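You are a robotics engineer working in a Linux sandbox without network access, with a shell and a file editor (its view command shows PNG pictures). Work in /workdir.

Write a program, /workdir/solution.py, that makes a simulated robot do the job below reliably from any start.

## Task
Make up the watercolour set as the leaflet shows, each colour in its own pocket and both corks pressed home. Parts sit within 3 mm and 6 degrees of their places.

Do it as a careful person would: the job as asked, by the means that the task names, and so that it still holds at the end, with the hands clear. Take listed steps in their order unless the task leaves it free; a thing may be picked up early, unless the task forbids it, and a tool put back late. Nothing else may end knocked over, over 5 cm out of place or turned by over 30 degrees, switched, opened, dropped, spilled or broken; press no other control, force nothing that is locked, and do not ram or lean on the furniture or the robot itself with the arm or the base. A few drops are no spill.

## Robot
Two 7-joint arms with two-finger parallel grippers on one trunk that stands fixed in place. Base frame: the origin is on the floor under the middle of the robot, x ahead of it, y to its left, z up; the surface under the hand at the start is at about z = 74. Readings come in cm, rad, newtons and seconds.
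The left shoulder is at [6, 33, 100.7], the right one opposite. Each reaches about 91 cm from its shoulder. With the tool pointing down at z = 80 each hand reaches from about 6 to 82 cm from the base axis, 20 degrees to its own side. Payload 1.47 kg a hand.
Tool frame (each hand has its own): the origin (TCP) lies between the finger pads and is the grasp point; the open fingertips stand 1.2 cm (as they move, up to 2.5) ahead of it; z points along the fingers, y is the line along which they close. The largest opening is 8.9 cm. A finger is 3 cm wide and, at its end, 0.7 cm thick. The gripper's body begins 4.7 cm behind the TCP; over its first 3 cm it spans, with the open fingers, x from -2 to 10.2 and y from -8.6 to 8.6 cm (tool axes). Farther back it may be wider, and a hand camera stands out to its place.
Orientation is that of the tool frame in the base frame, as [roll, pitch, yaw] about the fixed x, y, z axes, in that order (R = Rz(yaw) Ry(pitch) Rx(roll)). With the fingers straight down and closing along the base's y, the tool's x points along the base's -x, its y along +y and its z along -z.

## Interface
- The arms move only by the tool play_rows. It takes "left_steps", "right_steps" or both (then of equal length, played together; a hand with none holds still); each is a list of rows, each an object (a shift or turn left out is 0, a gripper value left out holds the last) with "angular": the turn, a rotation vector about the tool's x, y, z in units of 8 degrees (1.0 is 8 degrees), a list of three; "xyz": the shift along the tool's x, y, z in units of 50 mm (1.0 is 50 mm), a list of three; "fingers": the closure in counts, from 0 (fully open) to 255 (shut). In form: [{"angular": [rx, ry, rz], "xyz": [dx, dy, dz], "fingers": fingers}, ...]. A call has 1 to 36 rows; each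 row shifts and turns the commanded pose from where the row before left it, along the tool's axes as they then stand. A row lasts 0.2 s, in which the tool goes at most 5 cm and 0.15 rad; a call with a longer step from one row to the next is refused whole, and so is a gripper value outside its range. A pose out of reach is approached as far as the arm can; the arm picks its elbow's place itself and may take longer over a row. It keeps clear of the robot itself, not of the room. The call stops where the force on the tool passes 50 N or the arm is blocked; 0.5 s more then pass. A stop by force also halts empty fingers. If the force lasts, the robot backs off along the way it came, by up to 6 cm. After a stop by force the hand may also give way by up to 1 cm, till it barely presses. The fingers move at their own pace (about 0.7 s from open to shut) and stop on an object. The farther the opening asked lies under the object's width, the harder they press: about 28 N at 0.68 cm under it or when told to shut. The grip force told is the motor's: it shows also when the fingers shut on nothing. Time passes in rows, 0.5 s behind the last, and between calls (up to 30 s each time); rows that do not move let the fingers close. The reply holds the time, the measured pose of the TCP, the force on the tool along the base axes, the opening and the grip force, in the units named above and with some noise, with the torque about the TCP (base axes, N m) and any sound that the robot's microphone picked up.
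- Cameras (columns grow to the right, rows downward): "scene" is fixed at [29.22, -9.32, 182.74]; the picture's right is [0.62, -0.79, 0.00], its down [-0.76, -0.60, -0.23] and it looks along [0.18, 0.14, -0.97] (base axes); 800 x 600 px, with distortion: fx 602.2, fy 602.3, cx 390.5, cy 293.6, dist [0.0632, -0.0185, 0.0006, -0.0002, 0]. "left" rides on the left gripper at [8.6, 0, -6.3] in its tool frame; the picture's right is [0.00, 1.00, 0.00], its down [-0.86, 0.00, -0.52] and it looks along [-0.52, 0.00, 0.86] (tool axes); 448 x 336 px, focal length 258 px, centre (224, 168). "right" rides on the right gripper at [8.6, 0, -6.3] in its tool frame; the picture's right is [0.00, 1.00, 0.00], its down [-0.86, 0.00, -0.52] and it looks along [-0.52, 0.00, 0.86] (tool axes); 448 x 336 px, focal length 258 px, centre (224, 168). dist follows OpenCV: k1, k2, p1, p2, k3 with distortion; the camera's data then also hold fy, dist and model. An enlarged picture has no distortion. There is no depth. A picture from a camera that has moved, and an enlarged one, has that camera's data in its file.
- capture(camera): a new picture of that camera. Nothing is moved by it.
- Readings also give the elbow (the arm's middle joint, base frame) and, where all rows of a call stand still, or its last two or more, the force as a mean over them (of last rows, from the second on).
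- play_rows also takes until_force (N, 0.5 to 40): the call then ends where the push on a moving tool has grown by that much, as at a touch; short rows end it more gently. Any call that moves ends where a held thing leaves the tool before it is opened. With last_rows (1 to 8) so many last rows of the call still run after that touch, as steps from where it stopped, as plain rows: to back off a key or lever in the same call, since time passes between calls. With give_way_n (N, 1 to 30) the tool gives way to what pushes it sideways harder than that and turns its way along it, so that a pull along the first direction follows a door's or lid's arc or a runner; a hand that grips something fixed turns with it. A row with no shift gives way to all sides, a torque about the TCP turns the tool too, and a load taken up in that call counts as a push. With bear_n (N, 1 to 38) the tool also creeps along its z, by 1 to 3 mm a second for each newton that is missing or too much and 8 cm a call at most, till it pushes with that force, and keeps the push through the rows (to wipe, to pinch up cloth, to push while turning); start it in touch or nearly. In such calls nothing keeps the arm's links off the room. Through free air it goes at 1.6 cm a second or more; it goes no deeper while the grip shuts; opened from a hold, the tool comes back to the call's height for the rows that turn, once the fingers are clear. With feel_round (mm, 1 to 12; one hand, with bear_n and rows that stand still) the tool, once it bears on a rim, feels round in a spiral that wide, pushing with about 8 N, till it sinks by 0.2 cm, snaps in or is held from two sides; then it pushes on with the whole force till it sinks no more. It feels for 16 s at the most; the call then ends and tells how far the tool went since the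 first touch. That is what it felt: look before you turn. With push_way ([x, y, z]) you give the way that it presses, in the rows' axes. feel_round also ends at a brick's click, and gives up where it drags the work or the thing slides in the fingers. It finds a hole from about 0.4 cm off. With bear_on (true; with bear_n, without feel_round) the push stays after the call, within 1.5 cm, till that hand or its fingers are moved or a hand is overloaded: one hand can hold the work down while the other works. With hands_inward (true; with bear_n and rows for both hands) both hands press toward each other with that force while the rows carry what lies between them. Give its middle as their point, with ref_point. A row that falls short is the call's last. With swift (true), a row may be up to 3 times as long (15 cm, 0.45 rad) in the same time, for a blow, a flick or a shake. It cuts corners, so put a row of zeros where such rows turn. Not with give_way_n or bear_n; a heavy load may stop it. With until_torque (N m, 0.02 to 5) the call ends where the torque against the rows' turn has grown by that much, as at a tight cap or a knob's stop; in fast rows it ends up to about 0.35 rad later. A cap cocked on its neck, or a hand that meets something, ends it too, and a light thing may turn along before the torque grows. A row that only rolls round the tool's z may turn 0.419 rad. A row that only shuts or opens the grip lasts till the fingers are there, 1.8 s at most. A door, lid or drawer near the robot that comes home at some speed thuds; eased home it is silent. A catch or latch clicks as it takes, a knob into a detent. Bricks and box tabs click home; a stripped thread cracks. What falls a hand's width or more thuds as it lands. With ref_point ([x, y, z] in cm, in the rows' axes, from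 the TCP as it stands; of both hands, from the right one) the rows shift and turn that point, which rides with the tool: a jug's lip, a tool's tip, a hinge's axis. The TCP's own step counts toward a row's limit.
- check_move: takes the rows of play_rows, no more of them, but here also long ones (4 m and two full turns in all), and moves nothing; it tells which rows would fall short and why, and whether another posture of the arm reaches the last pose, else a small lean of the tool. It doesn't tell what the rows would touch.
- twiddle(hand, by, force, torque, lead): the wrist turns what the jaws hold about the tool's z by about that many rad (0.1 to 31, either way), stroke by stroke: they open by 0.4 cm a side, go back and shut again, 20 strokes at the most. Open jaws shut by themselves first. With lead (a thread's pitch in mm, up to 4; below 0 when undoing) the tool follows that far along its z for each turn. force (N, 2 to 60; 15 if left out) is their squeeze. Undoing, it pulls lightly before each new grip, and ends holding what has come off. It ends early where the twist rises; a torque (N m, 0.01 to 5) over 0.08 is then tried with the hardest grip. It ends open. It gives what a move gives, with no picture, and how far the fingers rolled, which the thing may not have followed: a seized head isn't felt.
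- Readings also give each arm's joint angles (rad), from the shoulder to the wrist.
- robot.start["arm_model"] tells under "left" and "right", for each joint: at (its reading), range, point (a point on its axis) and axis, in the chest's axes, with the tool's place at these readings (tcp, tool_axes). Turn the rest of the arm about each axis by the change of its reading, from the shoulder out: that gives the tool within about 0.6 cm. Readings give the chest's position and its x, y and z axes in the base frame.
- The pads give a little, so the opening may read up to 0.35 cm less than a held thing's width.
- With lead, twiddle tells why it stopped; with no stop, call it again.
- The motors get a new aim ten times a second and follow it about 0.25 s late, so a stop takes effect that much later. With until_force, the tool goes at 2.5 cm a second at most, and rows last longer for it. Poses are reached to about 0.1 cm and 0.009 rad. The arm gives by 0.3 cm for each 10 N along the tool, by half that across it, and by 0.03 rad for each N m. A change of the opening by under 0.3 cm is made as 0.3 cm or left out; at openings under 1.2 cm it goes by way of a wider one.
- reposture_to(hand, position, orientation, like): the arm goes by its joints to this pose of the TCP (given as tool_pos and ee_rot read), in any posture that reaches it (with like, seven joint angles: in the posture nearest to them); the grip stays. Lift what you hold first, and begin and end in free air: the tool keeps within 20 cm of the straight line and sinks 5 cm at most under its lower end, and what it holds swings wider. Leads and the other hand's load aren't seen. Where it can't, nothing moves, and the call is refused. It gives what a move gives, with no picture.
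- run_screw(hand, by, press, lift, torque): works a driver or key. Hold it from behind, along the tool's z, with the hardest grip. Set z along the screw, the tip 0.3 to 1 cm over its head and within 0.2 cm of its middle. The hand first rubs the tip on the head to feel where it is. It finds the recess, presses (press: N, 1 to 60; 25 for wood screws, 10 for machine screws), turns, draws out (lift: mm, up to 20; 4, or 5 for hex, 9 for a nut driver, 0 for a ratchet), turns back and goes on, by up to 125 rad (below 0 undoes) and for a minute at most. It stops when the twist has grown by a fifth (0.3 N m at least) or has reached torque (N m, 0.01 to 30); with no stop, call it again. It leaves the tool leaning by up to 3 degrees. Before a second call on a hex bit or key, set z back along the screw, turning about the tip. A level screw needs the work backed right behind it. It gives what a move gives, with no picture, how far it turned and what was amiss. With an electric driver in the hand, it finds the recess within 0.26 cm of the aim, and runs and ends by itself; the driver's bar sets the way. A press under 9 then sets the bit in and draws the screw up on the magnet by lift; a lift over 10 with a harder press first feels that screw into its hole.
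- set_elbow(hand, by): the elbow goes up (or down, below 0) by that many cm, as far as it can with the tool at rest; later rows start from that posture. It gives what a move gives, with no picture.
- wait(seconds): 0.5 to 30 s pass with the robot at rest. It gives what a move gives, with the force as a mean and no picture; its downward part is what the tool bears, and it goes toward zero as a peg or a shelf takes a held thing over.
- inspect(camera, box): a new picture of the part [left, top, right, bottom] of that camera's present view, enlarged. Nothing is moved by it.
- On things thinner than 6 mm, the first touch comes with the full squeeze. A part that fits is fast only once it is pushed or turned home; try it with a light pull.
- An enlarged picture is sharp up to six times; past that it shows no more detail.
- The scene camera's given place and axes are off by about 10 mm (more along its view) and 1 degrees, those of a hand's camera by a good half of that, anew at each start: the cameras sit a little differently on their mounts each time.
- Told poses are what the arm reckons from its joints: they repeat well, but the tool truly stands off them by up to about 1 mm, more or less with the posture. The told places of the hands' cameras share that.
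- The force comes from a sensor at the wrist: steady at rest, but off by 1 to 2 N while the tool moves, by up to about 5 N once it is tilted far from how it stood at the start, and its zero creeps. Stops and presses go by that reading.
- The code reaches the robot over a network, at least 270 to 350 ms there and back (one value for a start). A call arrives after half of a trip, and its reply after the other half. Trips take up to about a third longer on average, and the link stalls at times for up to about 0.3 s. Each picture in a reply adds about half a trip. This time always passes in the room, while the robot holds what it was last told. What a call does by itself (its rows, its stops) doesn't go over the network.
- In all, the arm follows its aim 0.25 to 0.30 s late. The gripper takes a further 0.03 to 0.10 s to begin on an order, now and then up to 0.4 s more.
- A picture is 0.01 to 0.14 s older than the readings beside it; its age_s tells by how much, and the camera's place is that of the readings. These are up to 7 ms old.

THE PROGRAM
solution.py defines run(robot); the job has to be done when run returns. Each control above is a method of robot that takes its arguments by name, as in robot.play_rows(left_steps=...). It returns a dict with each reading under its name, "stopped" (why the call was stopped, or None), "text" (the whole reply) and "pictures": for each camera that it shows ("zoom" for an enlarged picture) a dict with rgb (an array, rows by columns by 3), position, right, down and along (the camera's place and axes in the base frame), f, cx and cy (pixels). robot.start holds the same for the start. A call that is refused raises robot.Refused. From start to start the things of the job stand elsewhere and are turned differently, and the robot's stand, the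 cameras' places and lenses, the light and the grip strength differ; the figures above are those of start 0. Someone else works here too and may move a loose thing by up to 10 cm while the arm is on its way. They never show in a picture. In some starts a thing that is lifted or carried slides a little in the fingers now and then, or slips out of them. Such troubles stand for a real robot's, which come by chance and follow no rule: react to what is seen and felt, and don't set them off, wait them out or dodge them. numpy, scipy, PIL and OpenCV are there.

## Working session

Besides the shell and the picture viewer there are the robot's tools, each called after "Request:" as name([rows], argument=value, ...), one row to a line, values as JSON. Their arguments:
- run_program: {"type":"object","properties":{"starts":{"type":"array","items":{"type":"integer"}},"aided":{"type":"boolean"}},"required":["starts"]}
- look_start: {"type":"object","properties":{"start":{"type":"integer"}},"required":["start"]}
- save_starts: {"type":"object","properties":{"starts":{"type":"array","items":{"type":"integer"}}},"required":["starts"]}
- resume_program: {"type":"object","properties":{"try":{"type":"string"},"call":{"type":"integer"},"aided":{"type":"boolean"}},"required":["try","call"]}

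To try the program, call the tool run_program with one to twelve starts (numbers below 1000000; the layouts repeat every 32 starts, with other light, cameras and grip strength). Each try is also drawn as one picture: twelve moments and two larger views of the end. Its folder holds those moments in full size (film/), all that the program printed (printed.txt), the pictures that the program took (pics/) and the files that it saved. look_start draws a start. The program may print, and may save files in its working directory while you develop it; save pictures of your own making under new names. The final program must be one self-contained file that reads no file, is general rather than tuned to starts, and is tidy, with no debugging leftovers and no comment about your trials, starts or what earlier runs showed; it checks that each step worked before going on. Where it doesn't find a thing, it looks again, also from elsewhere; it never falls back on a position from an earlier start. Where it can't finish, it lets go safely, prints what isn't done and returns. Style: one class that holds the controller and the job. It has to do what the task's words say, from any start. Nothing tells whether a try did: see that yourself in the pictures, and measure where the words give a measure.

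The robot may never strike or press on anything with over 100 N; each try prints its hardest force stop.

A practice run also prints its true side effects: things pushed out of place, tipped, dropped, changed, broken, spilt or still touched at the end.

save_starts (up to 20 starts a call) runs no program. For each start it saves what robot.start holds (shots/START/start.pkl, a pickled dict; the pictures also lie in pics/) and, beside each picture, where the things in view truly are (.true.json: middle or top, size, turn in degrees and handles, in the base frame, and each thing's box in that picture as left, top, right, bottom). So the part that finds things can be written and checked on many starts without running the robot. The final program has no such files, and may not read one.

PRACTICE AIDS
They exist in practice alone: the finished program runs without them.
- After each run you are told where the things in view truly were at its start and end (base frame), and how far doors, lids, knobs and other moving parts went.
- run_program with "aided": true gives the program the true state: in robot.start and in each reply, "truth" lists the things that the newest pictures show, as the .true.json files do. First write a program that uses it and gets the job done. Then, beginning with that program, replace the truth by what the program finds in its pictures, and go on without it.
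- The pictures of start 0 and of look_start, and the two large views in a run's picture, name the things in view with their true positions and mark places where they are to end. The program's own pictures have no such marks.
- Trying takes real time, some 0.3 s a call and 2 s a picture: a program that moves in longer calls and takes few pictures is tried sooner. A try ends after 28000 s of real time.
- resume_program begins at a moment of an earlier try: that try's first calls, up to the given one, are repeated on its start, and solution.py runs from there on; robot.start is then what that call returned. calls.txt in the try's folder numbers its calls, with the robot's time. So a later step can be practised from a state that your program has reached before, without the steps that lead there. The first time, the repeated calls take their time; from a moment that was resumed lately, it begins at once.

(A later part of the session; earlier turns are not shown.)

```bash
cd /workdir; cat src/50_vision.py src/60_find.py
```

```text
    # ------------------------------------------------------------------ measuring in pictures

    def camera_offset(self, hand):
        """How far the told place of the hand's camera lies off its mount, in its own axes, where over the noise."""
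        offset = self.apply(np.linalg.inv(self.told_pose(hand) @ MOUNT), self.robot.start["pictures"][hand]["position"])
        return offset * (abs(offset) > (0.3, 0.3, 0.18))

    def as_view(self, hand, picture):
        """A hand camera's picture, ready for measuring."""
        told = np.eye(4)
        told[:3, :3] = Rotation.from_matrix(np.c_[picture["right"], picture["down"], picture["along"]]).as_matrix()
        told[:3, 3] = picture["position"] - told[:3, :3] @ self.told_offset[hand]
        lens = np.array([[picture["f"], 0, picture["cx"] - 0.5], [0, picture["f"], picture["cy"] - 0.5], [0, 0, 1]])
        view = {"hand": hand, "told": told, "lens": lens, "tool": told @ np.linalg.inv(MOUNT),
                "image": cv2.GaussianBlur(picture["rgb"].astype(np.float32), (0, 0), 0.7),
                "free": np.ones(picture["rgb"].shape[:2], np.uint8)}
        half, tip = self.opening(hand) / 2, self.fingertip(self.opening(hand))
        for sign in (-1, 1):
            corners = [(x, sign * (half + y), z) for x in (-1.7, 1.7)
                       for y, z in ((-0.1, tip + 0.1), (0.9, tip + 0.1), (1.6, tip - 1.5), (2.6, -3), (-0.1, -3))]
            self.hide(view, self.apply(view["tool"], corners))
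        return view

    def camera(self, view):
        return view["told"] @ self.mount_error[view["hand"]]

    def project(self, view, points):
        local = self.apply(np.linalg.inv(self.camera(view)), points)
        return (local / np.maximum(local[..., 2:], 0.5) @ view["lens"].T)[..., :2]

    def hide(self, view, points):
        """Rules out the part of the picture that a body with these corners covers."""
        pixels = np.clip(self.project(view, points), -4000, 4000).round().astype(np.int32)
        cv2.fillConvexPoly(view["free"], cv2.convexHull(pixels), 0)

    @staticmethod
    def sample(image, pixels):
        grid = pixels.reshape(-1, pixels.shape[-2], 2).astype(np.float32)
        values = cv2.remap(image, grid, None, cv2.INTER_LINEAR)
        return values.reshape(pixels.shape[:-1] + image.shape[2:])

    def shown(self, view, points):
        """Which of these points the picture shows."""
        return self.sample(view["free"], self.project(view, points)) > 0

    def from_above(self, view, centre, half, z, scale):
        """The level z round centre as seen from straight above (x along rows), and where it is valid."""
        n = int(half / scale)
        plane = np.array([[scale, 0, centre[0] - n * scale], [0, scale, centre[1] - n * scale], [0, 0, z], [0, 0, 1]])
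        warp = view["lens"] @ np.linalg.inv(self.camera(view))[:3] @ plane
        size, flags = (2 * n + 1, 2 * n + 1), cv2.INTER_LINEAR | cv2.WARP_INVERSE_MAP
        cols, rows = np.meshgrid(np.arange(size[0]), np.arange(size[1]))
        depth = warp[2, 0] * cols + warp[2, 1] * rows + warp[2, 2]
        valid = cv2.warpPerspective(view["free"], warp, size, flags=flags) * (depth > 1)
        image = cv2.warpPerspective(view["image"], warp, size, flags=flags)
        return image, cv2.erode(valid, np.ones((5, 5), np.uint8)), plane

    @staticmethod
    def edge_fields(image, blur, faint):
        """Cosine and sine of twice the edges' normal angle; they fade where the slope is under faint."""
        image = cv2.GaussianBlur(np.log(image + 25), (0, 0), blur)
        gx, gy = cv2.Sobel(image, -1, 1, 0) / 8, cv2.Sobel(image, -1, 0, 1) / 8
        power = (gx * gx + gy * gy).sum(2) + faint ** 2
        return (gx * gx - gy * gy).sum(2) / power, (2 * gx * gy).sum(2) / power

    def brush_map(self, view, centre, half, scale):
        """For each spot round centre, from 0 to 1, how plainly a brush stands there: a red handle under dark hair."""
        hue, saturation, lightness = self.tint(view["image"] / self.table_colour[view["hand"]])
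        red = (abs(hue - 14) < 22) & (saturation > 0.3)
        view = dict(view, image=np.dstack([red, ~red & (lightness < -0.55)]).astype(np.float32))

        def share(channel, *heights):
            return np.mean([self.from_above(view, centre, half, TABLE + z, scale)[0][..., channel] for z in heights], 0)

        handle = share(0, 3.3, 4.0, 5.0, 6.0, 7.0, 7.8) - 0.5 * share(0, 1.0, 1.6)
        return cv2.GaussianBlur(np.maximum(handle, 0) * share(1, 10.6, 11.2, 11.8), (0, 0), 0.25 / scale)

    def match(self, view, kind, centre, reach, foot, least, near_yaw=None):
        """Upright poses within reach of centre at which the picture's edges run like this kind's."""
        edges, scale = self.top_edges(kind), 0.3 if kind == "block" else 0.15
        size = int(np.linalg.norm(edges[:, :2], axis=1).max() / scale) + 2
        half = reach + (size + 3) * scale
        image, valid, plane = self.from_above(view, centre, half, foot + BODY[kind][3], scale)
        fields = [field * valid for field in self.edge_fields(image, 0.7, 0.035)]
        period, count = {"pan": (np.pi, 18), "holder": (np.pi / 2, 12), "block": (2 * np.pi, 120)}.get(kind, (0, 1))
        best = np.zeros(valid.shape, np.float32)
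        turns = np.zeros_like(best)
        turn = period / count
        for yaw in np.arange(count) * turn if near_yaw is None else near_yaw + turn * np.arange(-1, 2):
            cells = (self.apply(self.upright(0, 0, 0, yaw), edges[:, :3])[:, :2] / scale).round().astype(int) + size
            doubled = 2 * (np.arctan2(edges[:, 4], edges[:, 3]) + yaw)
            score = 0
            for field, weights in zip(fields, (np.cos(doubled), np.sin(doubled))):
                kernel = np.zeros((2 * size + 1, 2 * size + 1), np.float32)
                np.add.at(kernel, (cells[:, 1], cells[:, 0]), -weights / len(edges))
                score = score + cv2.filter2D(field, -1, kernel, borderType=cv2.BORDER_CONSTANT)
            turns[score > best] = yaw
            best = np.maximum(best, score)
        if kind == "holder":        # its top can be much like the table
            best += 0.4 * self.brush_map(view, centre, half, scale)
        peaks = (best > least) & (best == cv2.dilate(best, np.ones((size, size), np.uint8)))
        found = []
        for row, col in zip(*np.nonzero(peaks)):
            x, y = (plane @ (col, row, 1))[:2]
            if np.hypot(x - centre[0], y - centre[1]) <= reach:
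                found.append((float(best[row, col]), self.upright(x, y, foot, turns[row, col])))
        return sorted(found, key=lambda item: -item[0])

    def normals(self, view, pose, edges):
        """Where these edge points lie in the picture, and their normals there."""
        pixels = self.project(view, self.apply(pose, edges[:, :3]))
        along = self.project(view, self.apply(pose, edges[:, :3] + 0.01 * edges[:, 3:])) - pixels
        return pixels, along[:, ::-1] * (1, -1) / (np.linalg.norm(along, axis=1, keepdims=True) + 1e-9)

    def agreement(self, view, fields, pose, edges, slides):
        """How well the picture's edge fields run along these edges, for each shift of their pose."""
        x, y = self.normals(view, pose, edges)[1].T
        pixels = self.project(view, self.apply(pose, edges[:, :3]) + slides[:, None])
        return np.einsum("ijk,jk->i", self.sample(fields, pixels), np.c_[x * x - y * y, 2 * x * y]) / len(edges)

    def trace(self, view, pose, edges, span):
        """Looks across each edge point, span pixels either way, for the picture's edge.

        Gives the points that have one, where it lies, its normals, and how many points were in view.
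        """
        pixels, normal = self.normals(view, pose, edges)
        along = normal[:, ::-1] * (1, -1)
        steps = np.arange(-span - 1, span + 1.01, 0.5)
        line = pixels[:, None] + steps[:, None] * normal[:, None]
        profile = sum(self.sample(view["image"], line + k * along[:, None]) for k in (-1, 0, 1)) / 3
        slope = np.linalg.norm(profile[:, 2:] - profile[:, :-2], axis=2)
        before, here, after, steps = slope[:, :-2], slope[:, 1:-1], slope[:, 2:], steps[2:-2]
        merit = here * (here >= before) * (here >= after) * np.exp(-0.5 * (steps / span) ** 2)
        pick = (np.arange(len(edges)), merit.argmax(1))
        shift = steps[pick[1]] + 0.25 * (before - after)[pick] / np.minimum((before - 2 * here + after)[pick], -1e-6)
        in_view = self.sample(view["free"], line).all(1)
        good = in_view & (merit[pick] > 1 + 0.012 * profile.mean((1, 2)))
        return edges[good, :3], (pixels + shift[:, None] * normal)[good], normal[good], in_view.sum()

    def refine(self, view, pose, edges, freedom, spans, tolerance=1.0):
        """Fits a pose to the picture's edges, held to the given one by freedom (cm and rad, own axes).

        Gives the pose, the share of the edge points in view that it explains, and these points.
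        """
        freedom, change, traced, share = np.array(freedom, float), np.zeros(6), None, 0.0

        def moved(x):
            return pose @ self.pose(x[:3] * freedom[:3], x[3:] * freedom[3:])

        def misfit(x):
            return ((self.project(view, self.apply(moved(x), traced[0])) - traced[1]) * traced[2]).sum(1)

        for span in spans:
            *traced, in_view = self.trace(view, moved(change), edges, span)
            if len(traced[0]) < 12:
                return pose, 0.0, None
            width = max(0.5, span / 4)
            for _ in range(4):
                error = misfit(change)
                slopes = np.stack([(misfit(change + step) - error) / 1e-3 for step in np.eye(6) * 1e-3], 1)
                weighted = slopes.T / (1 + (error / width) ** 2)
                change -= np.linalg.solve(weighted @ slopes + np.eye(6), weighted @ error + change)
            near = abs(misfit(change)) < tolerance
            share = near.sum() / in_view
        return moved(change), share, [item[near] for item in traced]

    def colour(self, view, pose, points):
        """The median colour at these points of a thing, as a share of the table's colour."""
        values = self.sample(view["image"], self.project(view, self.apply(pose, points[:, :3])))
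        return np.median(values, 0) / self.table_colour[view["hand"]]

    # ------------------------------------------------------------------ finding things

    @staticmethod
    def kind(name):
        return PARTS[name][0] if name in PARTS else name

    @staticmethod
    def label(name):
        """The name under which a thing is seen: the corks are alike."""
        return "cork" if name in CORKED else name

    def tint(self, colour):
        """Hue in degrees, saturation and lightness of a colour given as a share of the table's."""
        red, green, blue = np.moveaxis(np.log(colour + 0.1), -1, 0)
        a, b = red - green + 0.12, green - blue + 0.15
        return np.degrees(np.arctan2(b, a)), np.hypot(a, b), (red + green + blue) / 3

    def recognise(self, view, kind, pose):
        """The label that the colours at this pose speak for, or None."""
        top = BODY[kind][3]
        radii = {"pan": (0.6, 0), "jar": (1.58, 0.7), "cork": (1.0, 2.4), "dish": (2.45, 3.3),
                 "holder": (2.2, 0.3), "block": (1.0, 1.2)}[kind]
        zones = [self.ring(radius, top) if radius else self.rectangle(1.21, 1.71, top) for radius in radii]
        first, second = (self.tint(self.colour(view, pose, zone)) for zone in zones)
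        if kind == "cork" and second[1] > first[1] - 0.08:
            return None
        if kind == "jar":       # glare can pale a teal rim, but not all of the jar at once
            toward = (np.linalg.inv(pose) @ self.camera(view))[:2, 3]
            wall = self.ring(1.85, 2.4)
            wall = self.tint(self.colour(view, pose, wall[np.argsort(wall[:, :2] @ toward)[-9:]]))
            for hue, saturation, _ in (second, wall):
                if saturation > 0.22 and abs(hue) > 156:
                    first = (hue, saturation, first[2])
        fits = []
        for label, (looks_like, hue, *bounds) in LOOKS.items():
            off = 20.0 if hue is None else abs(self.wrap(first[0] - hue, 360))
            values = (first[1], first[2], second[2] - first[2])
            if looks_like == kind and off < 24 and all(low <= v <= high for v, (low, high) in zip(values, bounds)):
                fits.append((off, label))
        return min(fits)[1] if fits else None

    def sight(self, view, kind, centre, reach, foot=TABLE, near_yaw=None):
        """The things of this kind that stand within reach of centre, the clearest first."""
        found, versions = [], [view]
        if kind == "pan":       # pale paint differs from its white rim in colour more than in lightness
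            versions.append(dict(view, image=2 * view["image"] - 1.6 * view["image"].mean(2, keepdims=True)))
        for score, pose in self.match(view, kind, centre, reach, foot, 0.3 if kind == "block" else 0.42, near_yaw)[:40]:
            if self.recognise(view, kind, pose) is None:
                continue
            large = kind == "block"
            freedom = (0.5, 0.5, 1.0, 0.02, 0.02, 0.05) if large else (0.5, 0.5, 0.02, 0.001, 0.001, 0.2)
            pixel = np.linalg.norm(self.camera(view)[:3, 3] - pose[:3, 3]) / view["lens"][0, 0]
            spans = (6, 4, 3, 2) if large else (max(3, round(0.25 / pixel)), 3, 3, 2)
            tolerance = max(1.0, 0.1 / pixel) if kind in ("jar", "cork", "holder") else 1.0
            fits = [self.refine(v, pose, self.top_edges(kind), freedom, spans, tolerance) for v in versions]
            pose, share, traced = max(fits, key=lambda fit: fit[1])
            label = self.recognise(view, kind, pose)
            if label and share > (0.35 if score > 0.7 else 0.5):
                found.append({"label": label, "pose": pose, "score": score, "merit": score * max(share, 0.5),
                              "view": view, "traced": traced})
        return sorted(found, key=lambda sighting: -sighting["merit"])

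    def over_block(self, points, margin=0.0):
        return (abs(self.apply(np.linalg.inv(self.block), points)[..., :2]) < np.add(BODY["block"][:2], margin)).all(-1)

    def is_print(self, sighting):
        """Whether a sighting lies on the leaflet's picture or on the block rather than on the table."""
        kind, view = LOOKS[sighting["label"]][0], sighting["view"]
        top = self.apply(sighting["pose"], (0, 0, BODY[kind][3]))
        ray = np.linspace(top, self.camera(view)[:3, 3], 60)
        if self.leaflet is not None and self.leaflet_distance(ray).min() < 0:
            return True
        return kind != "block" and self.over_block(top, 0.5)

    def scan(self, view, centre, reach):
        """The loose things that stand within reach of centre; of two readings of one shape, the clearer."""
        found, tops = [], []
        sightings = [sighting for kind in ("pan", "jar", "cork", "dish", "holder")
                     for sighting in self.sight(view, kind, centre, reach)]
        for sighting in sorted(sightings, key=lambda s: -s["score"]):
            top = self.apply(sighting["pose"], BODY[LOOKS[sighting["label"]][0]][3] * UP) - self.camera(view)[:3, 3]
            apart = all(np.linalg.norm(np.cross(top, other)) > 1.8 * np.linalg.norm(other) for other in tops)
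            if apart and sighting["merit"] > 0.3 and not self.is_print(sighting):
                found.append(sighting)
                tops.append(top)
        return found

    def cluster(self, sightings, labels, apart):
        """For each wanted label the group of sightings, at one spot, that speaks for it most."""
        groups = []
        for sighting in sorted(sightings, key=lambda s: -s["merit"]):
            for group in groups:
                if group[0]["label"] == sighting["label"] and self.gap(group[0]["pose"], sighting["pose"]) < apart:
                    group.append(sighting)
                    break
            else:
                groups.append([sighting])
        labels, chosen = list(labels), []
        for group in sorted(groups, key=lambda g: -sum(s["merit"] * s["score"] ** 7 for s in g)):
            taken = any(self.gap(group[0]["pose"], other[0]["pose"]) < 2.5 for other in chosen)
            if group[0]["label"] in labels and not taken:
                labels.remove(group[0]["label"])
                chosen.append(group)
        return chosen

    @staticmethod
    def gap(a, b):
        return np.linalg.norm(a[:2, 3] - b[:2, 3])

    def level(self, pose, foot=TABLE):
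        return self.upright(*pose[:2, 3], foot, self.yaw(pose))

    def view_stance(self, target, distance, heading, tilt):
        """The stance from which the camera has the target in the middle of its picture."""
        turn = self.tool_pose((0, 0, 0, heading, tilt)) @ MOUNT
        return np.r_[np.array(target) - turn[:3, 2] * distance - turn[:3, 3], heading, tilt]

    def find_leaflet(self, views):
        """The pose of the leaflet's lower edge (x leads under the board) that the pictures bear out best."""
        def on_board(ys, zs, shade):
            return [(z * LEAFLET_LEAN, y, z, shade) for y in ys for z in zs]

        across = np.linspace(-19, 19, 11)
        pattern = np.array(
            on_board(across, (0.9,), 1) + on_board((-19.3, -1, 1, 19.3), (2.5, 4.5, 6.5, 8.5), 1)
            + on_board((-18, -15, -12), (10, 13), 1) + on_board((-16, -13, -10, -7, -4), (2.5, 4.5, 6.5), -1.5)
            + on_board((5, 8, 11, 14), (3.5, 5, 6.5), -1.5) + on_board((-22.5, 22.5), (1, 4, 7, 10), -0.2)
            + [(x, y, 0, -0.2) for x in (-1, -3) for y in across])
        blues = [cv2.GaussianBlur(np.log(view["image"][..., 2] + 15), (0, 0), 2.5) for view in views]

        def best(xs, ys, yaws):
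            spots = np.array(list(itertools.product(xs, ys, [TABLE])), np.float32)
            options = []
            for yaw in yaws:
                world, score = spots[:, None] + self.apply(self.upright(0, 0, 0, yaw), pattern[:, :3]), 0
                for view, blue in zip(views, blues):
                    pixels = self.project(view, world)
                    seen = self.sample(view["free"], pixels)
                    count = seen.sum(1, keepdims=True) + 1e-6
                    a, b = (seen * (v - (seen * v).sum(1, keepdims=True) / count)
                            for v in (self.sample(blue, pixels), pattern[:, 3]))
                    fit = (a * b).sum(1) / np.sqrt(((a * a).sum(1) + 0.5) * ((b * b).sum(1) + 0.5))
                    score = score + fit ** 3 * count[:, 0] / len(pattern)
                options.append((score.max(), *spots[score.argmax(), :2], yaw))
            return max(options)

        score, x, y, yaw = best(np.arange(60, 105, 1.0), np.arange(-40, 41, 2.0), np.radians(np.arange(-24, 25, 4)))
        near = np.linspace(-1, 1, 9)
        score, x, y, yaw = best(x + near, y + 2 * near, yaw + 0.07 * near)
        return self.upright(x, y, TABLE, yaw) if score > 0.6 else None

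    def calibrate(self, hand, groups):
        """Finds how the hand's camera truly sits, from things that it saw from several sides."""
        groups = [[s for s in group if s["view"]["hand"] == hand] for group in groups]
        groups = [group for group in groups if len(group) > 1]
        columns = [[] for _ in range(6)]
        for index, group in enumerate(groups):
            kind = LOOKS[group[0]["label"]][0]
            for s in group:
                points, pixels, normals = s["traced"]
                turn = self.yaw(s["pose"]) - self.yaw(group[0]["pose"])
                turn -= self.wrap(turn, {"pan": np.pi, "holder": np.pi / 2, "block": 2 * np.pi}.get(kind, 1e-6))
                lens, count = s["view"]["lens"], len(points)
                values = (self.apply(self.upright(0, 0, 0, turn), points), (pixels - lens[:2, 2]) / lens[0, 0],
                          normals * lens[0, 0], [index] * count, [np.linalg.inv(s["view"]["told"])] * count,
                          [0.6 if kind == "block" else 1.0] * count)
                for column, value in zip(columns, values):
                    column.extend(value)
        if len(groups) < 2:
            return
        points, rays, normals, owner, inverse, weight = map(np.array, columns)

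        def misfit(x):
            px, py, yaw = x[7:].reshape(-1, 3)[owner].T
            c, s = np.cos(yaw), np.sin(yaw)
            world = np.c_[px + c * points[:, 0] - s * points[:, 1], py + s * points[:, 0] + c * points[:, 1],
                          TABLE + x[6] + points[:, 2], 0 * c + 1]
            local = self.apply(np.linalg.inv(self.pose(x[:3], x[3:6])), np.einsum("nij,nj->ni", inverse, world)[:, :3])
            error = ((local[:, :2] / local[:, 2:] - rays) * normals).sum(1) * weight
            return np.r_[error, x[:3], x[3:6] * 50, x[6] * 10, x[9::3] - start[9::3]]

        start = np.r_[np.zeros(7), np.ravel([(*g[0]["pose"][:2, 3], self.yaw(g[0]["pose"])) for g in groups])]
        x = start
        for width in (3.0, 0.5):
            x = least_squares(misfit, x, loss="cauchy", f_scale=width, x_scale="jac", max_nfev=25).x
        self.mount_error[hand] = self.pose(x[:3], x[3:6])

    def survey_views(self, hand, spots):
        """Pictures of the table from high up; each spot is x, y (to the hand's side), distance, heading and tilt."""
        self.use(hand)
        views = []
        for x, y, distance, heading, tilt in spots:
            side = SIDE[hand]
            stance = self.view_stance((x, y * side, TABLE), distance, np.radians(heading) * side, np.radians(tilt))
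            if self.travel(hand, stance, opening=8.9):
                views.append(self.look(hand))
        return views

    def aim_point(self, view):
        camera = self.camera(view)
        return camera[:3, 3] + camera[:3, 2] * (TABLE - camera[2, 3]) / camera[2, 2]

    def find_block(self, views):
        """The block's pose from these pictures, or from further ones; None if none shows it."""
        blocks = []
        for view in itertools.chain(sorted(views, key=lambda v: abs(self.aim_point(v)[1])), self.sweep(None)):
            blocks += [s for s in self.sight(view, "block", self.aim_point(view), 30) if not self.is_print(s)]
            if sum(s["merit"] > 0.35 for s in blocks) > 1:
                break
        return self.level(max(blocks, key=lambda s: s["merit"])["pose"]) if blocks else None

    def survey(self):
        """Finds the block, the leaflet and the parts. Tells whether the job can begin."""
        high = ((52, 40, 44, 0, 31), (73, 36, 44, 0, 38), (71, 8, 44, 0, 38), (50, 10, 44, 0, 31))
        views = []
        for hand in SIDE:
            views += self.survey_views(hand, high)
            patches = [self.from_above(view, (58, 10 * SIDE[hand]), 20, TABLE, 0.5) for view in views[-len(high):]]
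            self.table_colour[hand] = np.median(np.vstack([image[valid > 0] for image, valid, _ in patches]), 0)
        self.leaflet = self.find_leaflet([view for view in views if self.aim_point(view)[0] > 60])
        self.block = self.find_block(views)
        if self.block is None:
            return False
        labels = [self.label(name) for name in PARTS] + ["holder"]
        groups = self.cluster([s for view in views for s in self.scan(view, self.aim_point(view), 36)], labels, 3.0)
        self.take_in(groups)
        self.calibrate_hands(views, groups)
        self.loose = {}
        self.take_in([group for group in groups if len(group) > 1])
        for name in ("holder", *PARTS):
            if name != "brush" and name not in self.loose:
                self.search(name)
        self.table_outline = cv2.convexHull(np.float32(
            [*(pose[:2, 3] for pose in self.loose.values()), *self.apply(self.block, self.hull("block"))[:, :2]]))
        return True

    def calibrate_hands(self, views, groups):
        """Looks at the things from more sides, calibrates both hand cameras on them and measures them anew."""
        for hand in reversed(SIDE):
            x, y = self.calibration_spot(hand)
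            turned = [(x, y, 30, heading, tilt) for heading, tilt in ((-95, 0), (-50, 30), (0, 0), (50, 30), (95, 0))]
            for view in self.survey_views(hand, turned):
                views.append(view)
                for group in groups:
                    label, pose = group[0]["label"], group[0]["pose"]
                    if self.shown(view, pose[None, :3, 3])[0]:
                        group += [s for s in self.sight(view, LOOKS[label][0], pose[:2, 3], 3.0)
                                  if s["label"] == label and s["merit"] > 0.4][:1]
        blocks = [s for view in views
                  for s in self.sight(view, "block", self.block[:2, 3], 3.0, near_yaw=self.yaw(self.block))[:1]]
        if blocks:
            groups = groups + [blocks]
        for hand in SIDE:
            self.calibrate(hand, groups)
        for group in groups:
            best = max(group, key=lambda s: s["merit"])
            kind = LOOKS[best["label"]][0]
            again = self.sight(best["view"], kind, best["pose"][:2, 3], 2.5, near_yaw=self.yaw(best["pose"]))
            group[0] = again[0] if again else best
        if blocks:
            self.block = self.level(blocks[0]["pose"])

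    def calibration_spot(self, hand):
        """A spot near the block (y to the hand's own side) that the hand can look at from all sides."""
        shoulder = self.shoulder(hand)[:2]
        out = self.block[:2, 3] - shoulder
        x, y = shoulder + out * min(1.0, 53.0 / np.linalg.norm(out))
        return x, y * SIDE[hand]

    def take_in(self, groups):
        """Enters these groups of sightings as the things that are still missing."""
        for group in groups:
            for name in (*PARTS, "holder"):
                if self.label(name) == group[0]["label"] and name not in self.loose and name not in self.placed:
                    self.loose[name] = self.level(group[0]["pose"])
                    break
```

```bash
cd /workdir; cat src/70_plan.py src/75_fallen.py
```

```text
    # ------------------------------------------------------------------ planning

    def seat(self, name):
        """The pose that a part has in the finished set."""
        return self.block @ self.pose(PARTS[name][1])

    def socket(self):
        return self.block @ self.pose((*PARTS["brush"][1][:2], BODY["block"][3]))

    def standing(self, name):
        """A loose part's pose; the brush stands in its holder."""
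        if name == "brush" and "holder" in self.loose and name not in self.astray:
            return self.loose["holder"] @ self.pose(0.6 * UP)
        return self.loose.get(name)

    def bodies(self, without=()):
        """Kind and pose of all that is known to stand on the table or in the block."""
        things = {**self.loose, **self.lying}
        if self.block is not None:
            things.update({name: self.seat(name) for name in self.placed}, block=self.block, socket=self.socket())
        if "brush" not in self.placed and self.standing("brush") is not None:
            things["brush"] = self.standing("brush")
        without = (*without, self.held and self.held[0])
        return [(self.kind(name), pose) for name, pose in things.items() if name not in without]

    def body_distance(self, points, kind, pose):
        """How far the points lie beside or over a body."""
        half_x, half_y, radius, top = BODY[kind]
        local = self.apply(np.linalg.inv(pose), points)
        out = abs(local[..., :2]) - (half_x - radius, half_y - radius)
        beside = np.linalg.norm(np.maximum(out, 0), axis=-1) + np.minimum(out.max(-1), 0) - radius
        return np.maximum(beside, abs(local[..., 2] - top / 2) - top / 2)

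    def leaflet_distance(self, points):
        x, y, z = np.moveaxis(self.apply(np.linalg.inv(self.leaflet), points), -1, 0)
        ahead = (z * LEAFLET_LEAN - x) / np.hypot(1, LEAFLET_LEAN)
        return np.max([ahead, abs(y) - LEAFLET_HALF, z - LEAFLET_HEIGHT, x - 20], 0)

    def hand_points(self, opening):
        """Points on the hand's outside, each with the extra room that it is given."""
        half, tip = opening / 2, self.fingertip(opening)
        finger = [(0, tip, 0), (0.7, tip, 0), (0.75, tip - 1.2, 0), (1.35, tip - 1.6, 0), (1.5, tip - 3.8, 0.2),
                  (2.5, -2.3, 0.5), (3.6, -3.5, 0.5), (4.8, -4.8, 0.5)]
        points = [(x, sign * (half + y), z, room) for x in np.linspace(-1.5, 1.5, 5) for sign in (-1, 1)
                  for y, z, room in finger]
        boxes = [((-2.6, 0, 2.6), (-4.8, -2.4, 0, 2.4, 4.8), (-4.3,)), ((-3.7, 3.7), (-5, -2.5, 0, 2.5, 5), (-9, -13)),
                 ((-5.5,), (-3, -1, 1, 3), (-6.1, -9.9)), ((7.0, 8.7, 10.3), (-1.3, 1.3), (-4.6, -7.5)),
                 ((5.0,), (0,), (-8.2,)), ((-4.5, 4.5), (-4.5, 0, 4.5), (-18, -23, -28))]
        return np.array(points + [(*point, 0.6) for box in boxes for point in itertools.product(*box)])

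    def clearance(self, stances, opening, without=(), load=()):
        """For each stance the least room round the hand and its load (points in the tool's frame)."""
        points = np.vstack([self.hand_points(opening), *(np.r_[point, 0.01] for point in load)])
        world = np.array([self.apply(self.tool_pose(stance), points[:, :3]) for stance in stances])
        room = np.where(points[:, 3] > 0, world[..., 2] - TABLE, 9.0)
        for kind, pose in self.bodies(without):
            room = np.minimum(room, self.body_distance(world, kind, pose) - (0.4 if kind == "brush" else 0.0))
        if self.leaflet is not None:
            room = np.minimum(room, self.leaflet_distance(world) - 0.8)
        return (room - points[:, 3]).min(1)

    def spare_reach(self, hand, stances):
        """For each stance how much farther the arm could stretch."""
        spare = []
        for stance in stances:
            along = self.tool_pose(stance)[:3, 2]
            out = stance[:3] - 24.7 * along - self.shoulder(hand)
            lengthwise = out @ along
            spare.append(ARM_LENGTH - np.hypot(np.linalg.norm(out - lengthwise * along) - 7.6, lengthwise))
        return np.array(spare)

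    def strain(self, hand, stances):
        """For each stance by how much the tool points too far along the forearm, where the wrist loses a freedom."""
        out = stances[:, :2] - self.shoulder(hand)[:2]
        along = np.sin(stances[:, 4]) * np.cos(stances[:, 3] - np.arctan2(out[:, 1], out[:, 0]))
        return np.maximum(along - 0.42 - 0.014 * np.maximum(np.linalg.norm(out, axis=1) - 55, 0), 0)

    def outward(self, hand, place):
        return np.arctan2(*(place[:2] - self.shoulder(hand)[:2])[::-1])

    def find_way(self, hand, start, goal, opening):
        """The lowest clear way between two stances, drawn back toward the shoulder if need be.

        Where an end is tight, the way has to gain room as it leaves that spot sideways.
        """
        load = self.apply(self.held[1], self.hull(self.kind(self.held[0]))) if self.held else ()
        ends = np.array([start, goal])
        tight = self.clearance(ends, opening, load=load) - 0.05
        spare = min(0.5, self.spare_reach(hand, ends).min() - 0.05)
        short = np.linalg.norm((goal - start)[:2]) < 3 and abs(goal[3] - start[3]) < 0.2
        lowest = max(start[2], goal[2], 0 if self.held or short else TABLE + 17.5)
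        for rise, back in sorted(itertools.product(np.arange(0, 32, 2.0), (0, 3, 7, 14)), key=sum):
            corners = []
            for end in ends:
                angle = self.outward(hand, end)
                corners.append(np.r_[end[:2] - back * np.array([np.cos(angle), np.sin(angle)]), lowest + rise, end[3:]])
            way = np.array(self.between([start, *corners, goal], 1.5, 0.12))
            gained = np.linalg.norm(way[:, None, :2] - ends[:, :2], axis=2) * np.where(tight < 0, 2.0, 0.2)
            wanted = np.minimum((tight + gained).min(1), 1.2)
            if self.spare_reach(hand, way).min() >= spare and (self.clearance(way, opening, load=load) >= wanted).all():
                return [*corners, goal]
        return None

    def grasp_stance(self, pose, grasp, heading):
        """The stance that holds a part, standing at this pose, with this grasp."""
        tilt = grasp["tilt"]
        tips = pose[:3, 3] + grasp["ahead"] * np.array([np.cos(heading), np.sin(heading), 0])
        tips[2] += grasp["height"] + 1.5 * abs(np.sin(tilt))
        along = self.tool_pose((0, 0, 0, heading, tilt))[:3, 2]
        return np.r_[tips - along * self.fingertip(grasp["width"]), heading, tilt]

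    def grasps(self, kind, for_seat):
        """The grasps of a kind: high ones that leave it free to enter its seat, or deep ones."""
        turns = (0.0, np.pi / 2) if kind == "pan" else (None,)
        tilts = np.radians(np.arange(0, MOST_TILT[kind] + 1 if for_seat else 55, 6))
        for turn, tilt in itertools.product(turns, tilts):
            height = GRIP_HEIGHT[kind] if for_seat else {"jar": 1.2, "cork": 0.6 if tilt < 0.4 else 0.3}.get(kind, 0.3)
            ahead = 2.0 * np.sin(tilt) if for_seat and kind in ("pan", "dish", "cork") else 0.0
            yield {"turn": turn, "tilt": tilt, "height": height, "ahead": ahead,
                   "width": 2 * BODY[kind][0 if turn else 1]}

    def best_heading(self, hand, name, pose, grasp, play, without, near=None):
        """Cost and heading of the best way to hold a part at this pose, with the fingers play wider."""
        outward = self.outward(hand, pose[:3, 3])
        if grasp["turn"] is None:
            offsets = np.radians(np.arange(-105, 106, 15))
        else:
            offsets = self.wrap(self.yaw(pose) + grasp["turn"] + np.array([0, np.pi]) - outward)
        if near is not None:
            offsets = offsets[[abs(outward + offsets - near).argmin()]]
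        stances = np.array([self.grasp_stance(pose, grasp, outward + offset) for offset in offsets])
        lifted = stances + np.r_[RISE[self.kind(name)] * UP, 0, 0]
        spare = np.minimum(self.spare_reach(hand, stances), self.spare_reach(hand, lifted))
        if spare.max() < 0:
            return np.inf, 0.0
        room = self.clearance(stances, grasp["width"] + play, without)
        cost = 0.3 * offsets ** 2 + 0.5 * np.maximum(3 - spare, 0) ** 2 + 6 * np.maximum(1 - room, 0) ** 2
        cost += 80 * self.strain(hand, stances) ** 2
        cost[(spare < 0) | (room < 0.1) | (abs(offsets) > 2.05)] = np.inf
        return cost.min(), outward + offsets[cost.argmin()]

    def plan_move(self, name, source, goal=None):
        """The best hand and grasp to take a part from source to its seat, or to a goal on the table."""
        kind, plans = self.kind(name), []
        under = (name, "block", CORKED.get(name), kind == "brush" and "socket") if goal is None else (name,)
        target = self.seat(name) if goal is None else goal
        for hand, grasp in itertools.product(SIDE, self.grasps(kind, goal is None)):
            put_cost, put_heading = self.best_heading(hand, name, target, grasp, 0.6, under)
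            if put_cost == np.inf:
                continue
            for play in (1.4, 0.8):
                pick_cost, heading = self.best_heading(hand, name, source, grasp, play, (name,))
                cost = put_cost + pick_cost + 12 * grasp["tilt"] ** 2 + 2 * (1.4 - play)
                cost += 0.7 * (hand != self.hand) + 0.8 * self.tries[name, hand] ** 2
                plans.append({"cost": cost, "hand": hand, "grasp": grasp, "play": play, "heading": heading,
                              "put_heading": put_heading, "goal": goal})
        plan = min(plans, key=lambda p: p["cost"], default=None)
        return plan if plan and plan["cost"] < np.inf else None

    def free_spots(self, name, near, count=12):
        """Roomy spots on the table, the handiest first."""
        spots = np.array([(x, y, TABLE) for x in np.arange(36, 80, 1.5) for y in np.arange(-50, 51, 1.5)
                          if cv2.pointPolygonTest(self.table_outline, (x, y), False) >= 0])
        room = np.min([self.body_distance(spots + (pose[2, 3] - TABLE) * UP, kind, pose) - 4 * (kind == "brush")
                       for kind, pose in self.bodies((name,))], 0)
        if self.leaflet is not None:
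            room = np.minimum(room, self.leaflet_distance(spots) - 3)
        cost = np.linalg.norm(spots[:, :2] - near[:2], axis=1) + 6 * np.maximum(6.5 - room, 0)
        chosen = []
        for index in np.argsort(cost):
            if room[index] > 3.4 and len(chosen) < count and all(np.linalg.norm(spots[index] - c) > 4 for c in chosen):
                chosen.append(spots[index])
        return chosen

    def plan(self, name):
        """How to move a part next: into its seat, or first to a spot from which that is easier."""
        source = self.standing(name)
        direct = self.plan_move(name, source)
        if name == "brush" or (direct and direct["cost"] < 6):
            return direct
        best, least = direct, direct["cost"] if direct else np.inf
        for spot in self.free_spots(name, np.array([48.0, 0.0])):
            for yaw in (0.0, np.pi / 2) if self.kind(name) == "pan" else (0.0,):
                goal = self.upright(*spot, yaw)
                second = self.plan_move(name, goal)
                first = second and second["cost"] + 3 < least and self.plan_move(name, source, goal)
                if first and second["cost"] + 0.3 * first["cost"] + 3 < least:
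                    best, least = first, second["cost"] + 0.3 * first["cost"] + 3
        return best

    # ------------------------------------------------------------------ fallen parts

    def middle(self, kind, pose):
        return self.apply(pose, BODY[kind][3] / 2 * UP)

    def turned(self, kind, pose, turn):
        """A part's pose after this turn (base axes) about its middle."""
        middle = self.middle(kind, pose)
        return self.pose(middle, turn) @ self.pose(-middle) @ pose

    def resting(self, kind):
        """The poses in which a part can rest on the level z = 0, with its middle over the origin."""
        quarter = np.pi / 2
        if kind == "pan":
            rests = (((0, 0, 0), 12, np.pi), ((0, np.pi, 0), 12, np.pi), ((0, quarter, 0), 24, 2 * np.pi),
                     ((quarter, 0, 0), 24, 2 * np.pi))
        elif kind == "brush":
            rests = (((0, quarter, 0), 90, 2 * np.pi),)
        else:
            rests = (((0, 0, 0), 1, 0), ((0, np.pi, 0), 1, 0), ((0, quarter, 0), 24, 2 * np.pi))
        if kind == "cork":      # on the rims of its neck and its head
            rests += (((0, 1.08, 0), 24, 2 * np.pi),)
        poses = []
        for turn, count, period in rests:
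            pose = self.turned(kind, np.eye(4), turn)
            height = -self.apply(pose, self.hull(kind))[:, 2].min()
            poses += [self.upright(0, 0, height, yaw) @ pose for yaw in np.arange(count) * period / count]
        return poses

    def with_fields(self, view, place):
        """The picture with coarse and fine edge fields for parts near place.

        The block's own edges count for less, so that an empty pocket doesn't pass for a part.
        """
        view = dict(view)
        pixel = np.linalg.norm(self.camera(view)[:3, 3] - place) / view["lens"][0, 0]
        weight, edges = view["free"].astype(np.float32), self.top_edges("block")
        ends = [self.project(view, self.apply(self.block, edges[:, :3] + k * edges[:, 3:])) for k in (-0.3, 0.3)]
        lines = np.clip(np.stack(ends, 1), -4000, 4000).round().astype(np.int32)
        weight *= cv2.polylines(np.ones_like(weight), list(lines), False, 0.4, max(2, round(0.3 / pixel)))
        for key, blur in (("coarse", max(0.12 / pixel, 0.8)), ("fine", 0.7)):
            view[key] = np.dstack(self.edge_fields(view["image"], blur, 0.025 / np.sqrt(blur))) * weight[..., None]
        return view

    def likeness(self, views, key, kind, pose, slides):
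        """How well the pictures' edges bear out a part at this pose, for each shift of it."""
        inverse = np.linalg.inv(pose)
        return np.mean([self.agreement(view, view[key], pose, self.outline(kind, (inverse @ self.camera(view))[:3, 3]),
                                       slides) for view in views], 0)

    def has_colour(self, name, view, pose):
        """Whether what the picture shows at this pose has a colour that the part has."""
        kind = self.kind(name)
        middle = BODY[kind][3] / 2 * UP
        points = np.linspace(UP, 7 * UP, 13) if kind == "brush" else middle + 0.5 * (self.hull(kind) - middle)
        hue, saturation, _ = self.tint(self.colour(view, pose, points))
        wanted = 15 if kind == "brush" else LOOKS[self.label(name)][1]
        if saturation < 0.33 and (kind == "pan" or wanted is None):
            return True
        return wanted is not None and saturation > 0.2 and abs(self.wrap(hue - wanted, 360)) < 35

    def spot_fallen(self, name, view, centre, reach):
        """Places within reach of centre at which a part may lie, in any way; the likeliest first."""
        kind, found = self.kind(name), []
        view = self.with_fields(self.masked(view), centre)
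        grid = np.array([(x, y, 0) for x in np.arange(-3, 3, 0.25) for y in np.arange(-3, 3, 0.25)])
        for step in itertools.product(np.arange(-24, 25, 6.0), np.arange(-24, 25, 6.0), [0]):
            tile = np.r_[centre[:2], TABLE] + step
            if np.linalg.norm(step) > reach or not self.shown(view, tile + grid).any():
                continue
            slides = grid + np.outer(self.over_block(tile + grid), UP) * BODY["block"][3]
            for rest in self.resting(kind):
                scores = self.likeness([view], "coarse", kind, self.pose(tile) @ rest, slides)
                found.append((scores.max(), self.pose(tile + slides[scores.argmax()]) @ rest))
        chosen = []
        for score, pose in sorted(found, key=lambda item: -item[0])[:300]:
            place = self.middle(kind, pose)
            apart = all(np.linalg.norm(place - other) > 2.5 for _, other in chosen)
            on_leaflet = self.leaflet is not None and self.leaflet_distance(
                np.linspace(place, self.camera(view)[:3, 3], 40)).min() < 0
            if score > 0.3 and apart and place[0] > TABLE_EDGE and not on_leaflet and self.has_colour(name, view, pose):
                chosen.append((score, place))
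        return chosen

    def right_way_round(self, kind, views, pose):
        """Over 0 where the colours speak for a part's top being where this pose has it, else under 0."""
        top, votes = BODY[kind][3], []
        for view in views:
            if kind == "brush":
                handle, ferrule = (self.tint(self.colour(view, pose, self.ring(0.1, z)))[0] for z in (top - 8.8, 8.8))
                votes.append(np.clip(self.wrap(ferrule - handle, 360) / 30, -1, 1))
            elif kind != "cork":
                toward = (np.linalg.inv(pose) @ self.camera(view))[:3, 3]
                end = top * (toward[2] > 0)
                zones = {"pan": (self.ring(0.6, end), self.rectangle(1.2, 1.7, end)),
                         "jar": (self.ring(0.6, end), self.ring(1.6, end)),
                         "dish": (self.ring(1.9, end), self.ring(2.45, end))}[kind]
                inner, rim = (np.log(self.colour(view, pose, zone) + 0.1) for zone in zones)
                marked = np.clip(np.linalg.norm(inner - rim) / 0.15 - (1.3 if kind == "dish" else 2), -1, 1)
                votes.append(marked * np.clip(2 * (toward[2] - end) / np.linalg.norm(toward), -1, 1))
        return np.mean(votes) if votes else 0.0

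    def climb(self, views, kind, pose, axes, slides):
        """Turns a part's pose about these axes and shifts it these ways for as long as it fits the pictures better."""
        for key, size in (("coarse", 0.16), ("coarse", 0.08), ("fine", 0.04)):
            turns = np.vstack([np.zeros(3), axes, -axes]) * size * (0.2 if kind == "brush" else 0.8)
            for _ in range(5):
                options = [self.turned(kind, pose, turn) for turn in turns]
                scores = np.array([self.likeness(views, key, kind, option, size * slides) for option in options])
                turn, slide = np.unravel_index(scores.argmax(), scores.shape)
                pose = self.pose(size * slides[slide]) @ options[turn]
                if turn == 0 and not slides[slide].any():
                    break
        return pose

    def room_at(self, points):
        """How far these points lie from the nearest thing that is known."""
        distances = [self.body_distance(points, kind, pose) for kind, pose in self.bodies()]
        return np.min(distances + ([] if self.leaflet is None else [self.leaflet_distance(points)]), 0)

    def fit_fallen(self, name, views, place):
        """The merit and the pose of the best fit of a part, lying in any way near place, to these pictures."""
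        kind = self.kind(name)
        views = [self.with_fields(view, place) for view in views]
        levels = np.arange(1.7, 6.2 if kind == "cork" else 4.2, 0.4) if self.over_block(place, 2.0) else []
        span = np.arange(-2, 2.1, 0.25)
        grid = np.array(list(itertools.product(span, span, (0, *levels))))
        cube = np.array(list(itertools.product((-1, 0, 1), repeat=3)))
        guesses, fits = [], []
        for rest in self.resting(kind):
            pose = self.pose((*place[:2], TABLE)) @ rest
            scores = self.likeness(views, "coarse", kind, pose, grid)
            scores -= self.room_at(self.middle(kind, pose) + grid) < -0.1
            guesses.append((scores.max(), self.pose(grid[scores.argmax()]) @ pose))
        guesses = [pose for _, pose in sorted(guesses, key=lambda item: -item[0])]
        leans = [round(pose[2, 2], 1) for pose in guesses]
        for pose in (pose for k, pose in enumerate(guesses) if k < 8 or leans[:k].count(leans[k]) < 3):
            flat = self.climb(views, kind, pose, UP[None], cube if len(levels) else cube[cube[:, 2] == 0])
            for pose, doubt in ((flat, 0.0), (self.climb(views, kind, flat, np.eye(3), cube), 0.06)):
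                hull = self.apply(pose, self.hull(kind))
                floats = doubt and self.room_at(np.linspace(hull, hull[::-1], 7)).min() > 0.7
                if floats or hull[:, 2].min() < TABLE - 0.3 or self.room_at(self.middle(kind, pose)) < -0.2:
                    continue
                for option in (pose, self.turned(kind, pose, np.pi * pose[:3, 1])):
                    merit = self.likeness(views, "fine", kind, option, np.zeros((1, 3)))[0]
                    fits.append((merit - doubt + 0.15 * self.right_way_round(kind, views, option), merit, option))
        return max(fits, key=lambda fit: fit[0], default=(0, 0, pose))[1:]

    def fallen_grasps(self, name, pose):
        """The ways to take a part that lies at this pose; upright is the tilt that would stand it up."""
        kind, axis = self.kind(name), pose[:3, 2]
        half_x, half_y, radius, top = BODY[kind]
        spans = {"cork": [(0.9, top)], "brush": [(6.5, 8.5), (4.0, 6.0), (1.0, 3.0)]}.get(kind, [(0.0, top)])
        if kind == "pan":
            lines = [(pose[:3, 1], 0.0), (pose[:3, 0], np.pi / 2)]
        elif abs(axis[2]) > 0.97:
            lines = [(point[:3], 0.0) for point in self.ring(1.0, 0.0, count=12)[:6]]
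        else:
            lines = [(np.cross(UP, axis), 0.0)]
        for (low, high), (line, turn), side in itertools.product(spans, lines, (-np.pi / 2, np.pi / 2)):
            hub = (low + high) / 2 * UP
            centre = self.apply(pose, hub)
            heading = np.arctan2(line[1], line[0]) + side
            lean = np.arctan2(axis[:2] @ (np.cos(heading), np.sin(heading)), axis[2])
            squared = self.upright(*centre, heading) @ self.pose(turn=(0, lean, 0)) @ self.pose(-hub)
            length, width = (half_y, 2 * half_x) if turn else (half_x - radius, 2 * half_y)
            face = [(x, 0, z) for x in np.linspace(-length, length, 7) for z in np.linspace(low, high, 7)]
            tip, options = self.fingertip(width), []
            for tilt, aside, depth in itertools.product(LOW_TILTS, (-0.6, 0, 0.6), np.arange(-0.6, 1.1, 0.2)):
                tool = self.tool_pose((*centre, heading, tilt)) @ self.pose((aside, 0, depth - tip))
                x, _, z = self.apply(np.linalg.inv(tool) @ squared, face).T
                hold = np.clip(2 * np.minimum(tip - z, 1.5 - abs(x)), 0, 1).mean()
                if hold > 0.18 and self.apply(tool, [(-1.5, 0, tip), (1.5, 0, tip)])[:, 2].min() > TABLE + 0.15:
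                    options.append((np.r_[tool[:3, 3], heading, tilt], 0.6 / hold + self.tilt_cost(tilt)))
            if not options or abs(line[2]) > 0.72:
                continue
            stances, costs = map(np.array, zip(*options))
            wide, narrow = (self.clearance(stances, width + play) for play in (2.0, 0.8))
            for hand in SIDE:
                offset = self.wrap(heading - self.outward(hand, centre))
                spare = self.spare_reach(hand, stances) if abs(offset) < 2.05 else -np.ones(len(stances))
                total = (costs + 10 * line[2] ** 2 + 0.5 * offset ** 2 + 0.5 * np.maximum(3 - spare, 0) ** 2
                         + (wide < 0.3) + 6 * np.maximum(0.5 - narrow, 0))
                for index in np.flatnonzero((spare > 0.3) & (narrow > 0.1) & (self.strain(hand, stances) < 0.03)):
                    stance = np.r_[stances[index, :3], self.outward(hand, centre) + offset, stances[index, 4]]
                    yield {"cost": total[index], "hand": hand, "stance": stance, "upright": stance[4] + lean,
                           "inside": np.linalg.inv(self.tool_pose(stance)) @ squared @ self.pose(turn=turn * UP),
                           "width": width, "play": 2.0 if wide[index] >= 0.3 else 0.8}

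    @staticmethod
    def tilt_cost(tilt):
        return 0.5 * tilt ** 2 + 40 * (tilt - np.clip(tilt, -0.4, 0.75)) ** 2

    def turning_spot(self, hand, name, near):
        """Cost, place and heading of the handiest spot with room to turn a part over, or None."""
        options, lying_brush = [], name == "brush"
        for spot, offset in itertools.product(self.free_spots(name, near, 60), (-1.7, -1.45, -1.2, 1.2, 1.45, 1.7)):
            heading = self.outward(hand, spot) + offset
            grasps = [{"tilt": tilt, "height": 0.2, "ahead": ahead, "width": 3.6}
                      for tilt in LOW_TILTS[[0, 5, -1]] for ahead in ((-8, -4, 0, 5) if lying_brush else (-2, 2))]
            stances = [self.grasp_stance(self.pose(spot), grasp, heading) for grasp in grasps]
            spare = self.spare_reach(hand, stances).min()
            if spare > 1 and self.clearance(stances, 7.0).min() > 0.3:
                cost = 0.05 * np.linalg.norm(spot[:2] - near[:2]) + abs(abs(offset) - 1.45)
                options.append((cost + 0.2 * max(5 - spare, 0) ** 2, tuple(spot), heading))
        return min(options, default=None)

    def plan_turn(self, name, pose):
        """How to take a fallen part and lay it down on free table, as near to upright as one move gets it."""
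        kind, plans = self.kind(name), []
        spots = {hand: self.turning_spot(hand, name, self.middle(kind, pose)) for hand in SIDE}
        for plan in self.fallen_grasps(name, pose):
            if spots[plan["hand"]] is None:
                continue
            spot_cost, spot, heading = spots[plan["hand"]]
            lean = self.wrap(plan["upright"] - LOW_TILTS)
            quarters, askew = abs(np.round(lean / (np.pi / 2))), abs(self.wrap(lean, np.pi / 2))
            x, _, z = self.apply(plan["inside"], self.hull(kind)).T[..., None]
            under = (z * np.cos(LOW_TILTS) - x * np.sin(LOW_TILTS)).max(0)
            fingers = self.fingertip(plan["width"]) * np.cos(LOW_TILTS) + 1.5 * abs(np.sin(LOW_TILTS))
            cost = 15 * quarters + (15 + 30 * quarters) * askew ** 2 + self.tilt_cost(LOW_TILTS)
            cost[(under < fingers + 0.15) | (askew > 0.45) | ((quarters == 0) & (kind == "brush"))] = np.inf
            best = cost.argmin()
            goal = np.r_[np.add(spot, under[best] * UP), heading, LOW_TILTS[best]]
            goal[:2] -= self.apply(self.tool_pose((0, 0, 0, *goal[3:])), self.fingertip(plan["width"]) * UP)[:2]
            plans.append(dict(plan, cost=plan["cost"] + spot_cost + cost[best], goal=goal))
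        plan = min(plans, key=lambda p: p["cost"], default=None)
        return plan if plan and plan["cost"] < np.inf else None

    def plan_raising(self, name, pose):
        """How to take a part that lies at this pose and raise it straight into its seat."""
        seat, plans = self.seat(name), []
        for plan in sorted(self.fallen_grasps(name, pose), key=lambda p: p["cost"]):
            tilt = self.wrap(plan["upright"])
            x, _, z = self.apply(np.linalg.inv(plan["inside"]), self.fingertip(plan["width"]) * UP)
            grasp = {"turn": None, "tilt": tilt, "height": z - 1.5 * abs(np.sin(tilt)), "ahead": x,
                     "width": plan["width"]}
            if -0.1 < tilt < 1.5 and len(plans) < 60:
                cost, heading = self.best_heading(plan["hand"], name, seat, grasp, 2.0, ("socket",))
                cost += plan["cost"] + 2 * tilt ** 2
                plans.append(dict(plan, cost=cost, grasp=grasp, put_heading=heading, goal=None))
        plan = min(plans, key=lambda p: p["cost"], default=None)
        return plan if plan and plan["cost"] < np.inf else None

    def plan_drag(self, name, pose):
        """Hand, stance and shift that draw a part toward more room with the shut fingertips on its top, or None."""
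        hull, plans = self.apply(pose, self.hull(self.kind(name))), []
        top = self.pose(np.r_[hull.mean(0)[:2], hull[:, 2].max()])

        def room(shift):
            distances = [self.body_distance(hull + shift, *body).min() for body in self.bodies((name,))]
            if self.leaflet is not None:
                distances.append(self.leaflet_distance(hull + shift).min())
            return np.minimum(distances, 3.0)

        for hand, tilt in itertools.product(SIDE, np.radians(np.arange(0, 49, 12))):
            grasp = {"turn": None, "tilt": tilt, "height": 0.0, "ahead": 1.3 * (tilt > 0), "width": 0.0}
            cost, heading = self.best_heading(hand, name, top, grasp, 0.0, (name,))
            stance = self.grasp_stance(top, grasp, heading)
            for shift in self.ring(3.5, 0.0, count=16)[:, :3] if cost < np.inf else ():
                way = self.between([stance, stance + np.r_[shift, 0, 0]], 1.0, 1.0)
                free = (room(shift / 3) > np.minimum(room(0), 0.3) - 0.15).all()
                free = free and hull[:, 0].min() + shift[0] > TABLE_EDGE + 3
                if free and self.clearance(way, 0.0, (name,)).min() > 0.1 and self.spare_reach(hand, way).min() > 0:
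                    plans.append((cost + 5 * tilt ** 2 - 3 * room(shift).sum() + 0.3 * shift[0], hand, stance, shift))
        return min(plans, key=lambda plan: plan[0])[1:] if plans else None
```

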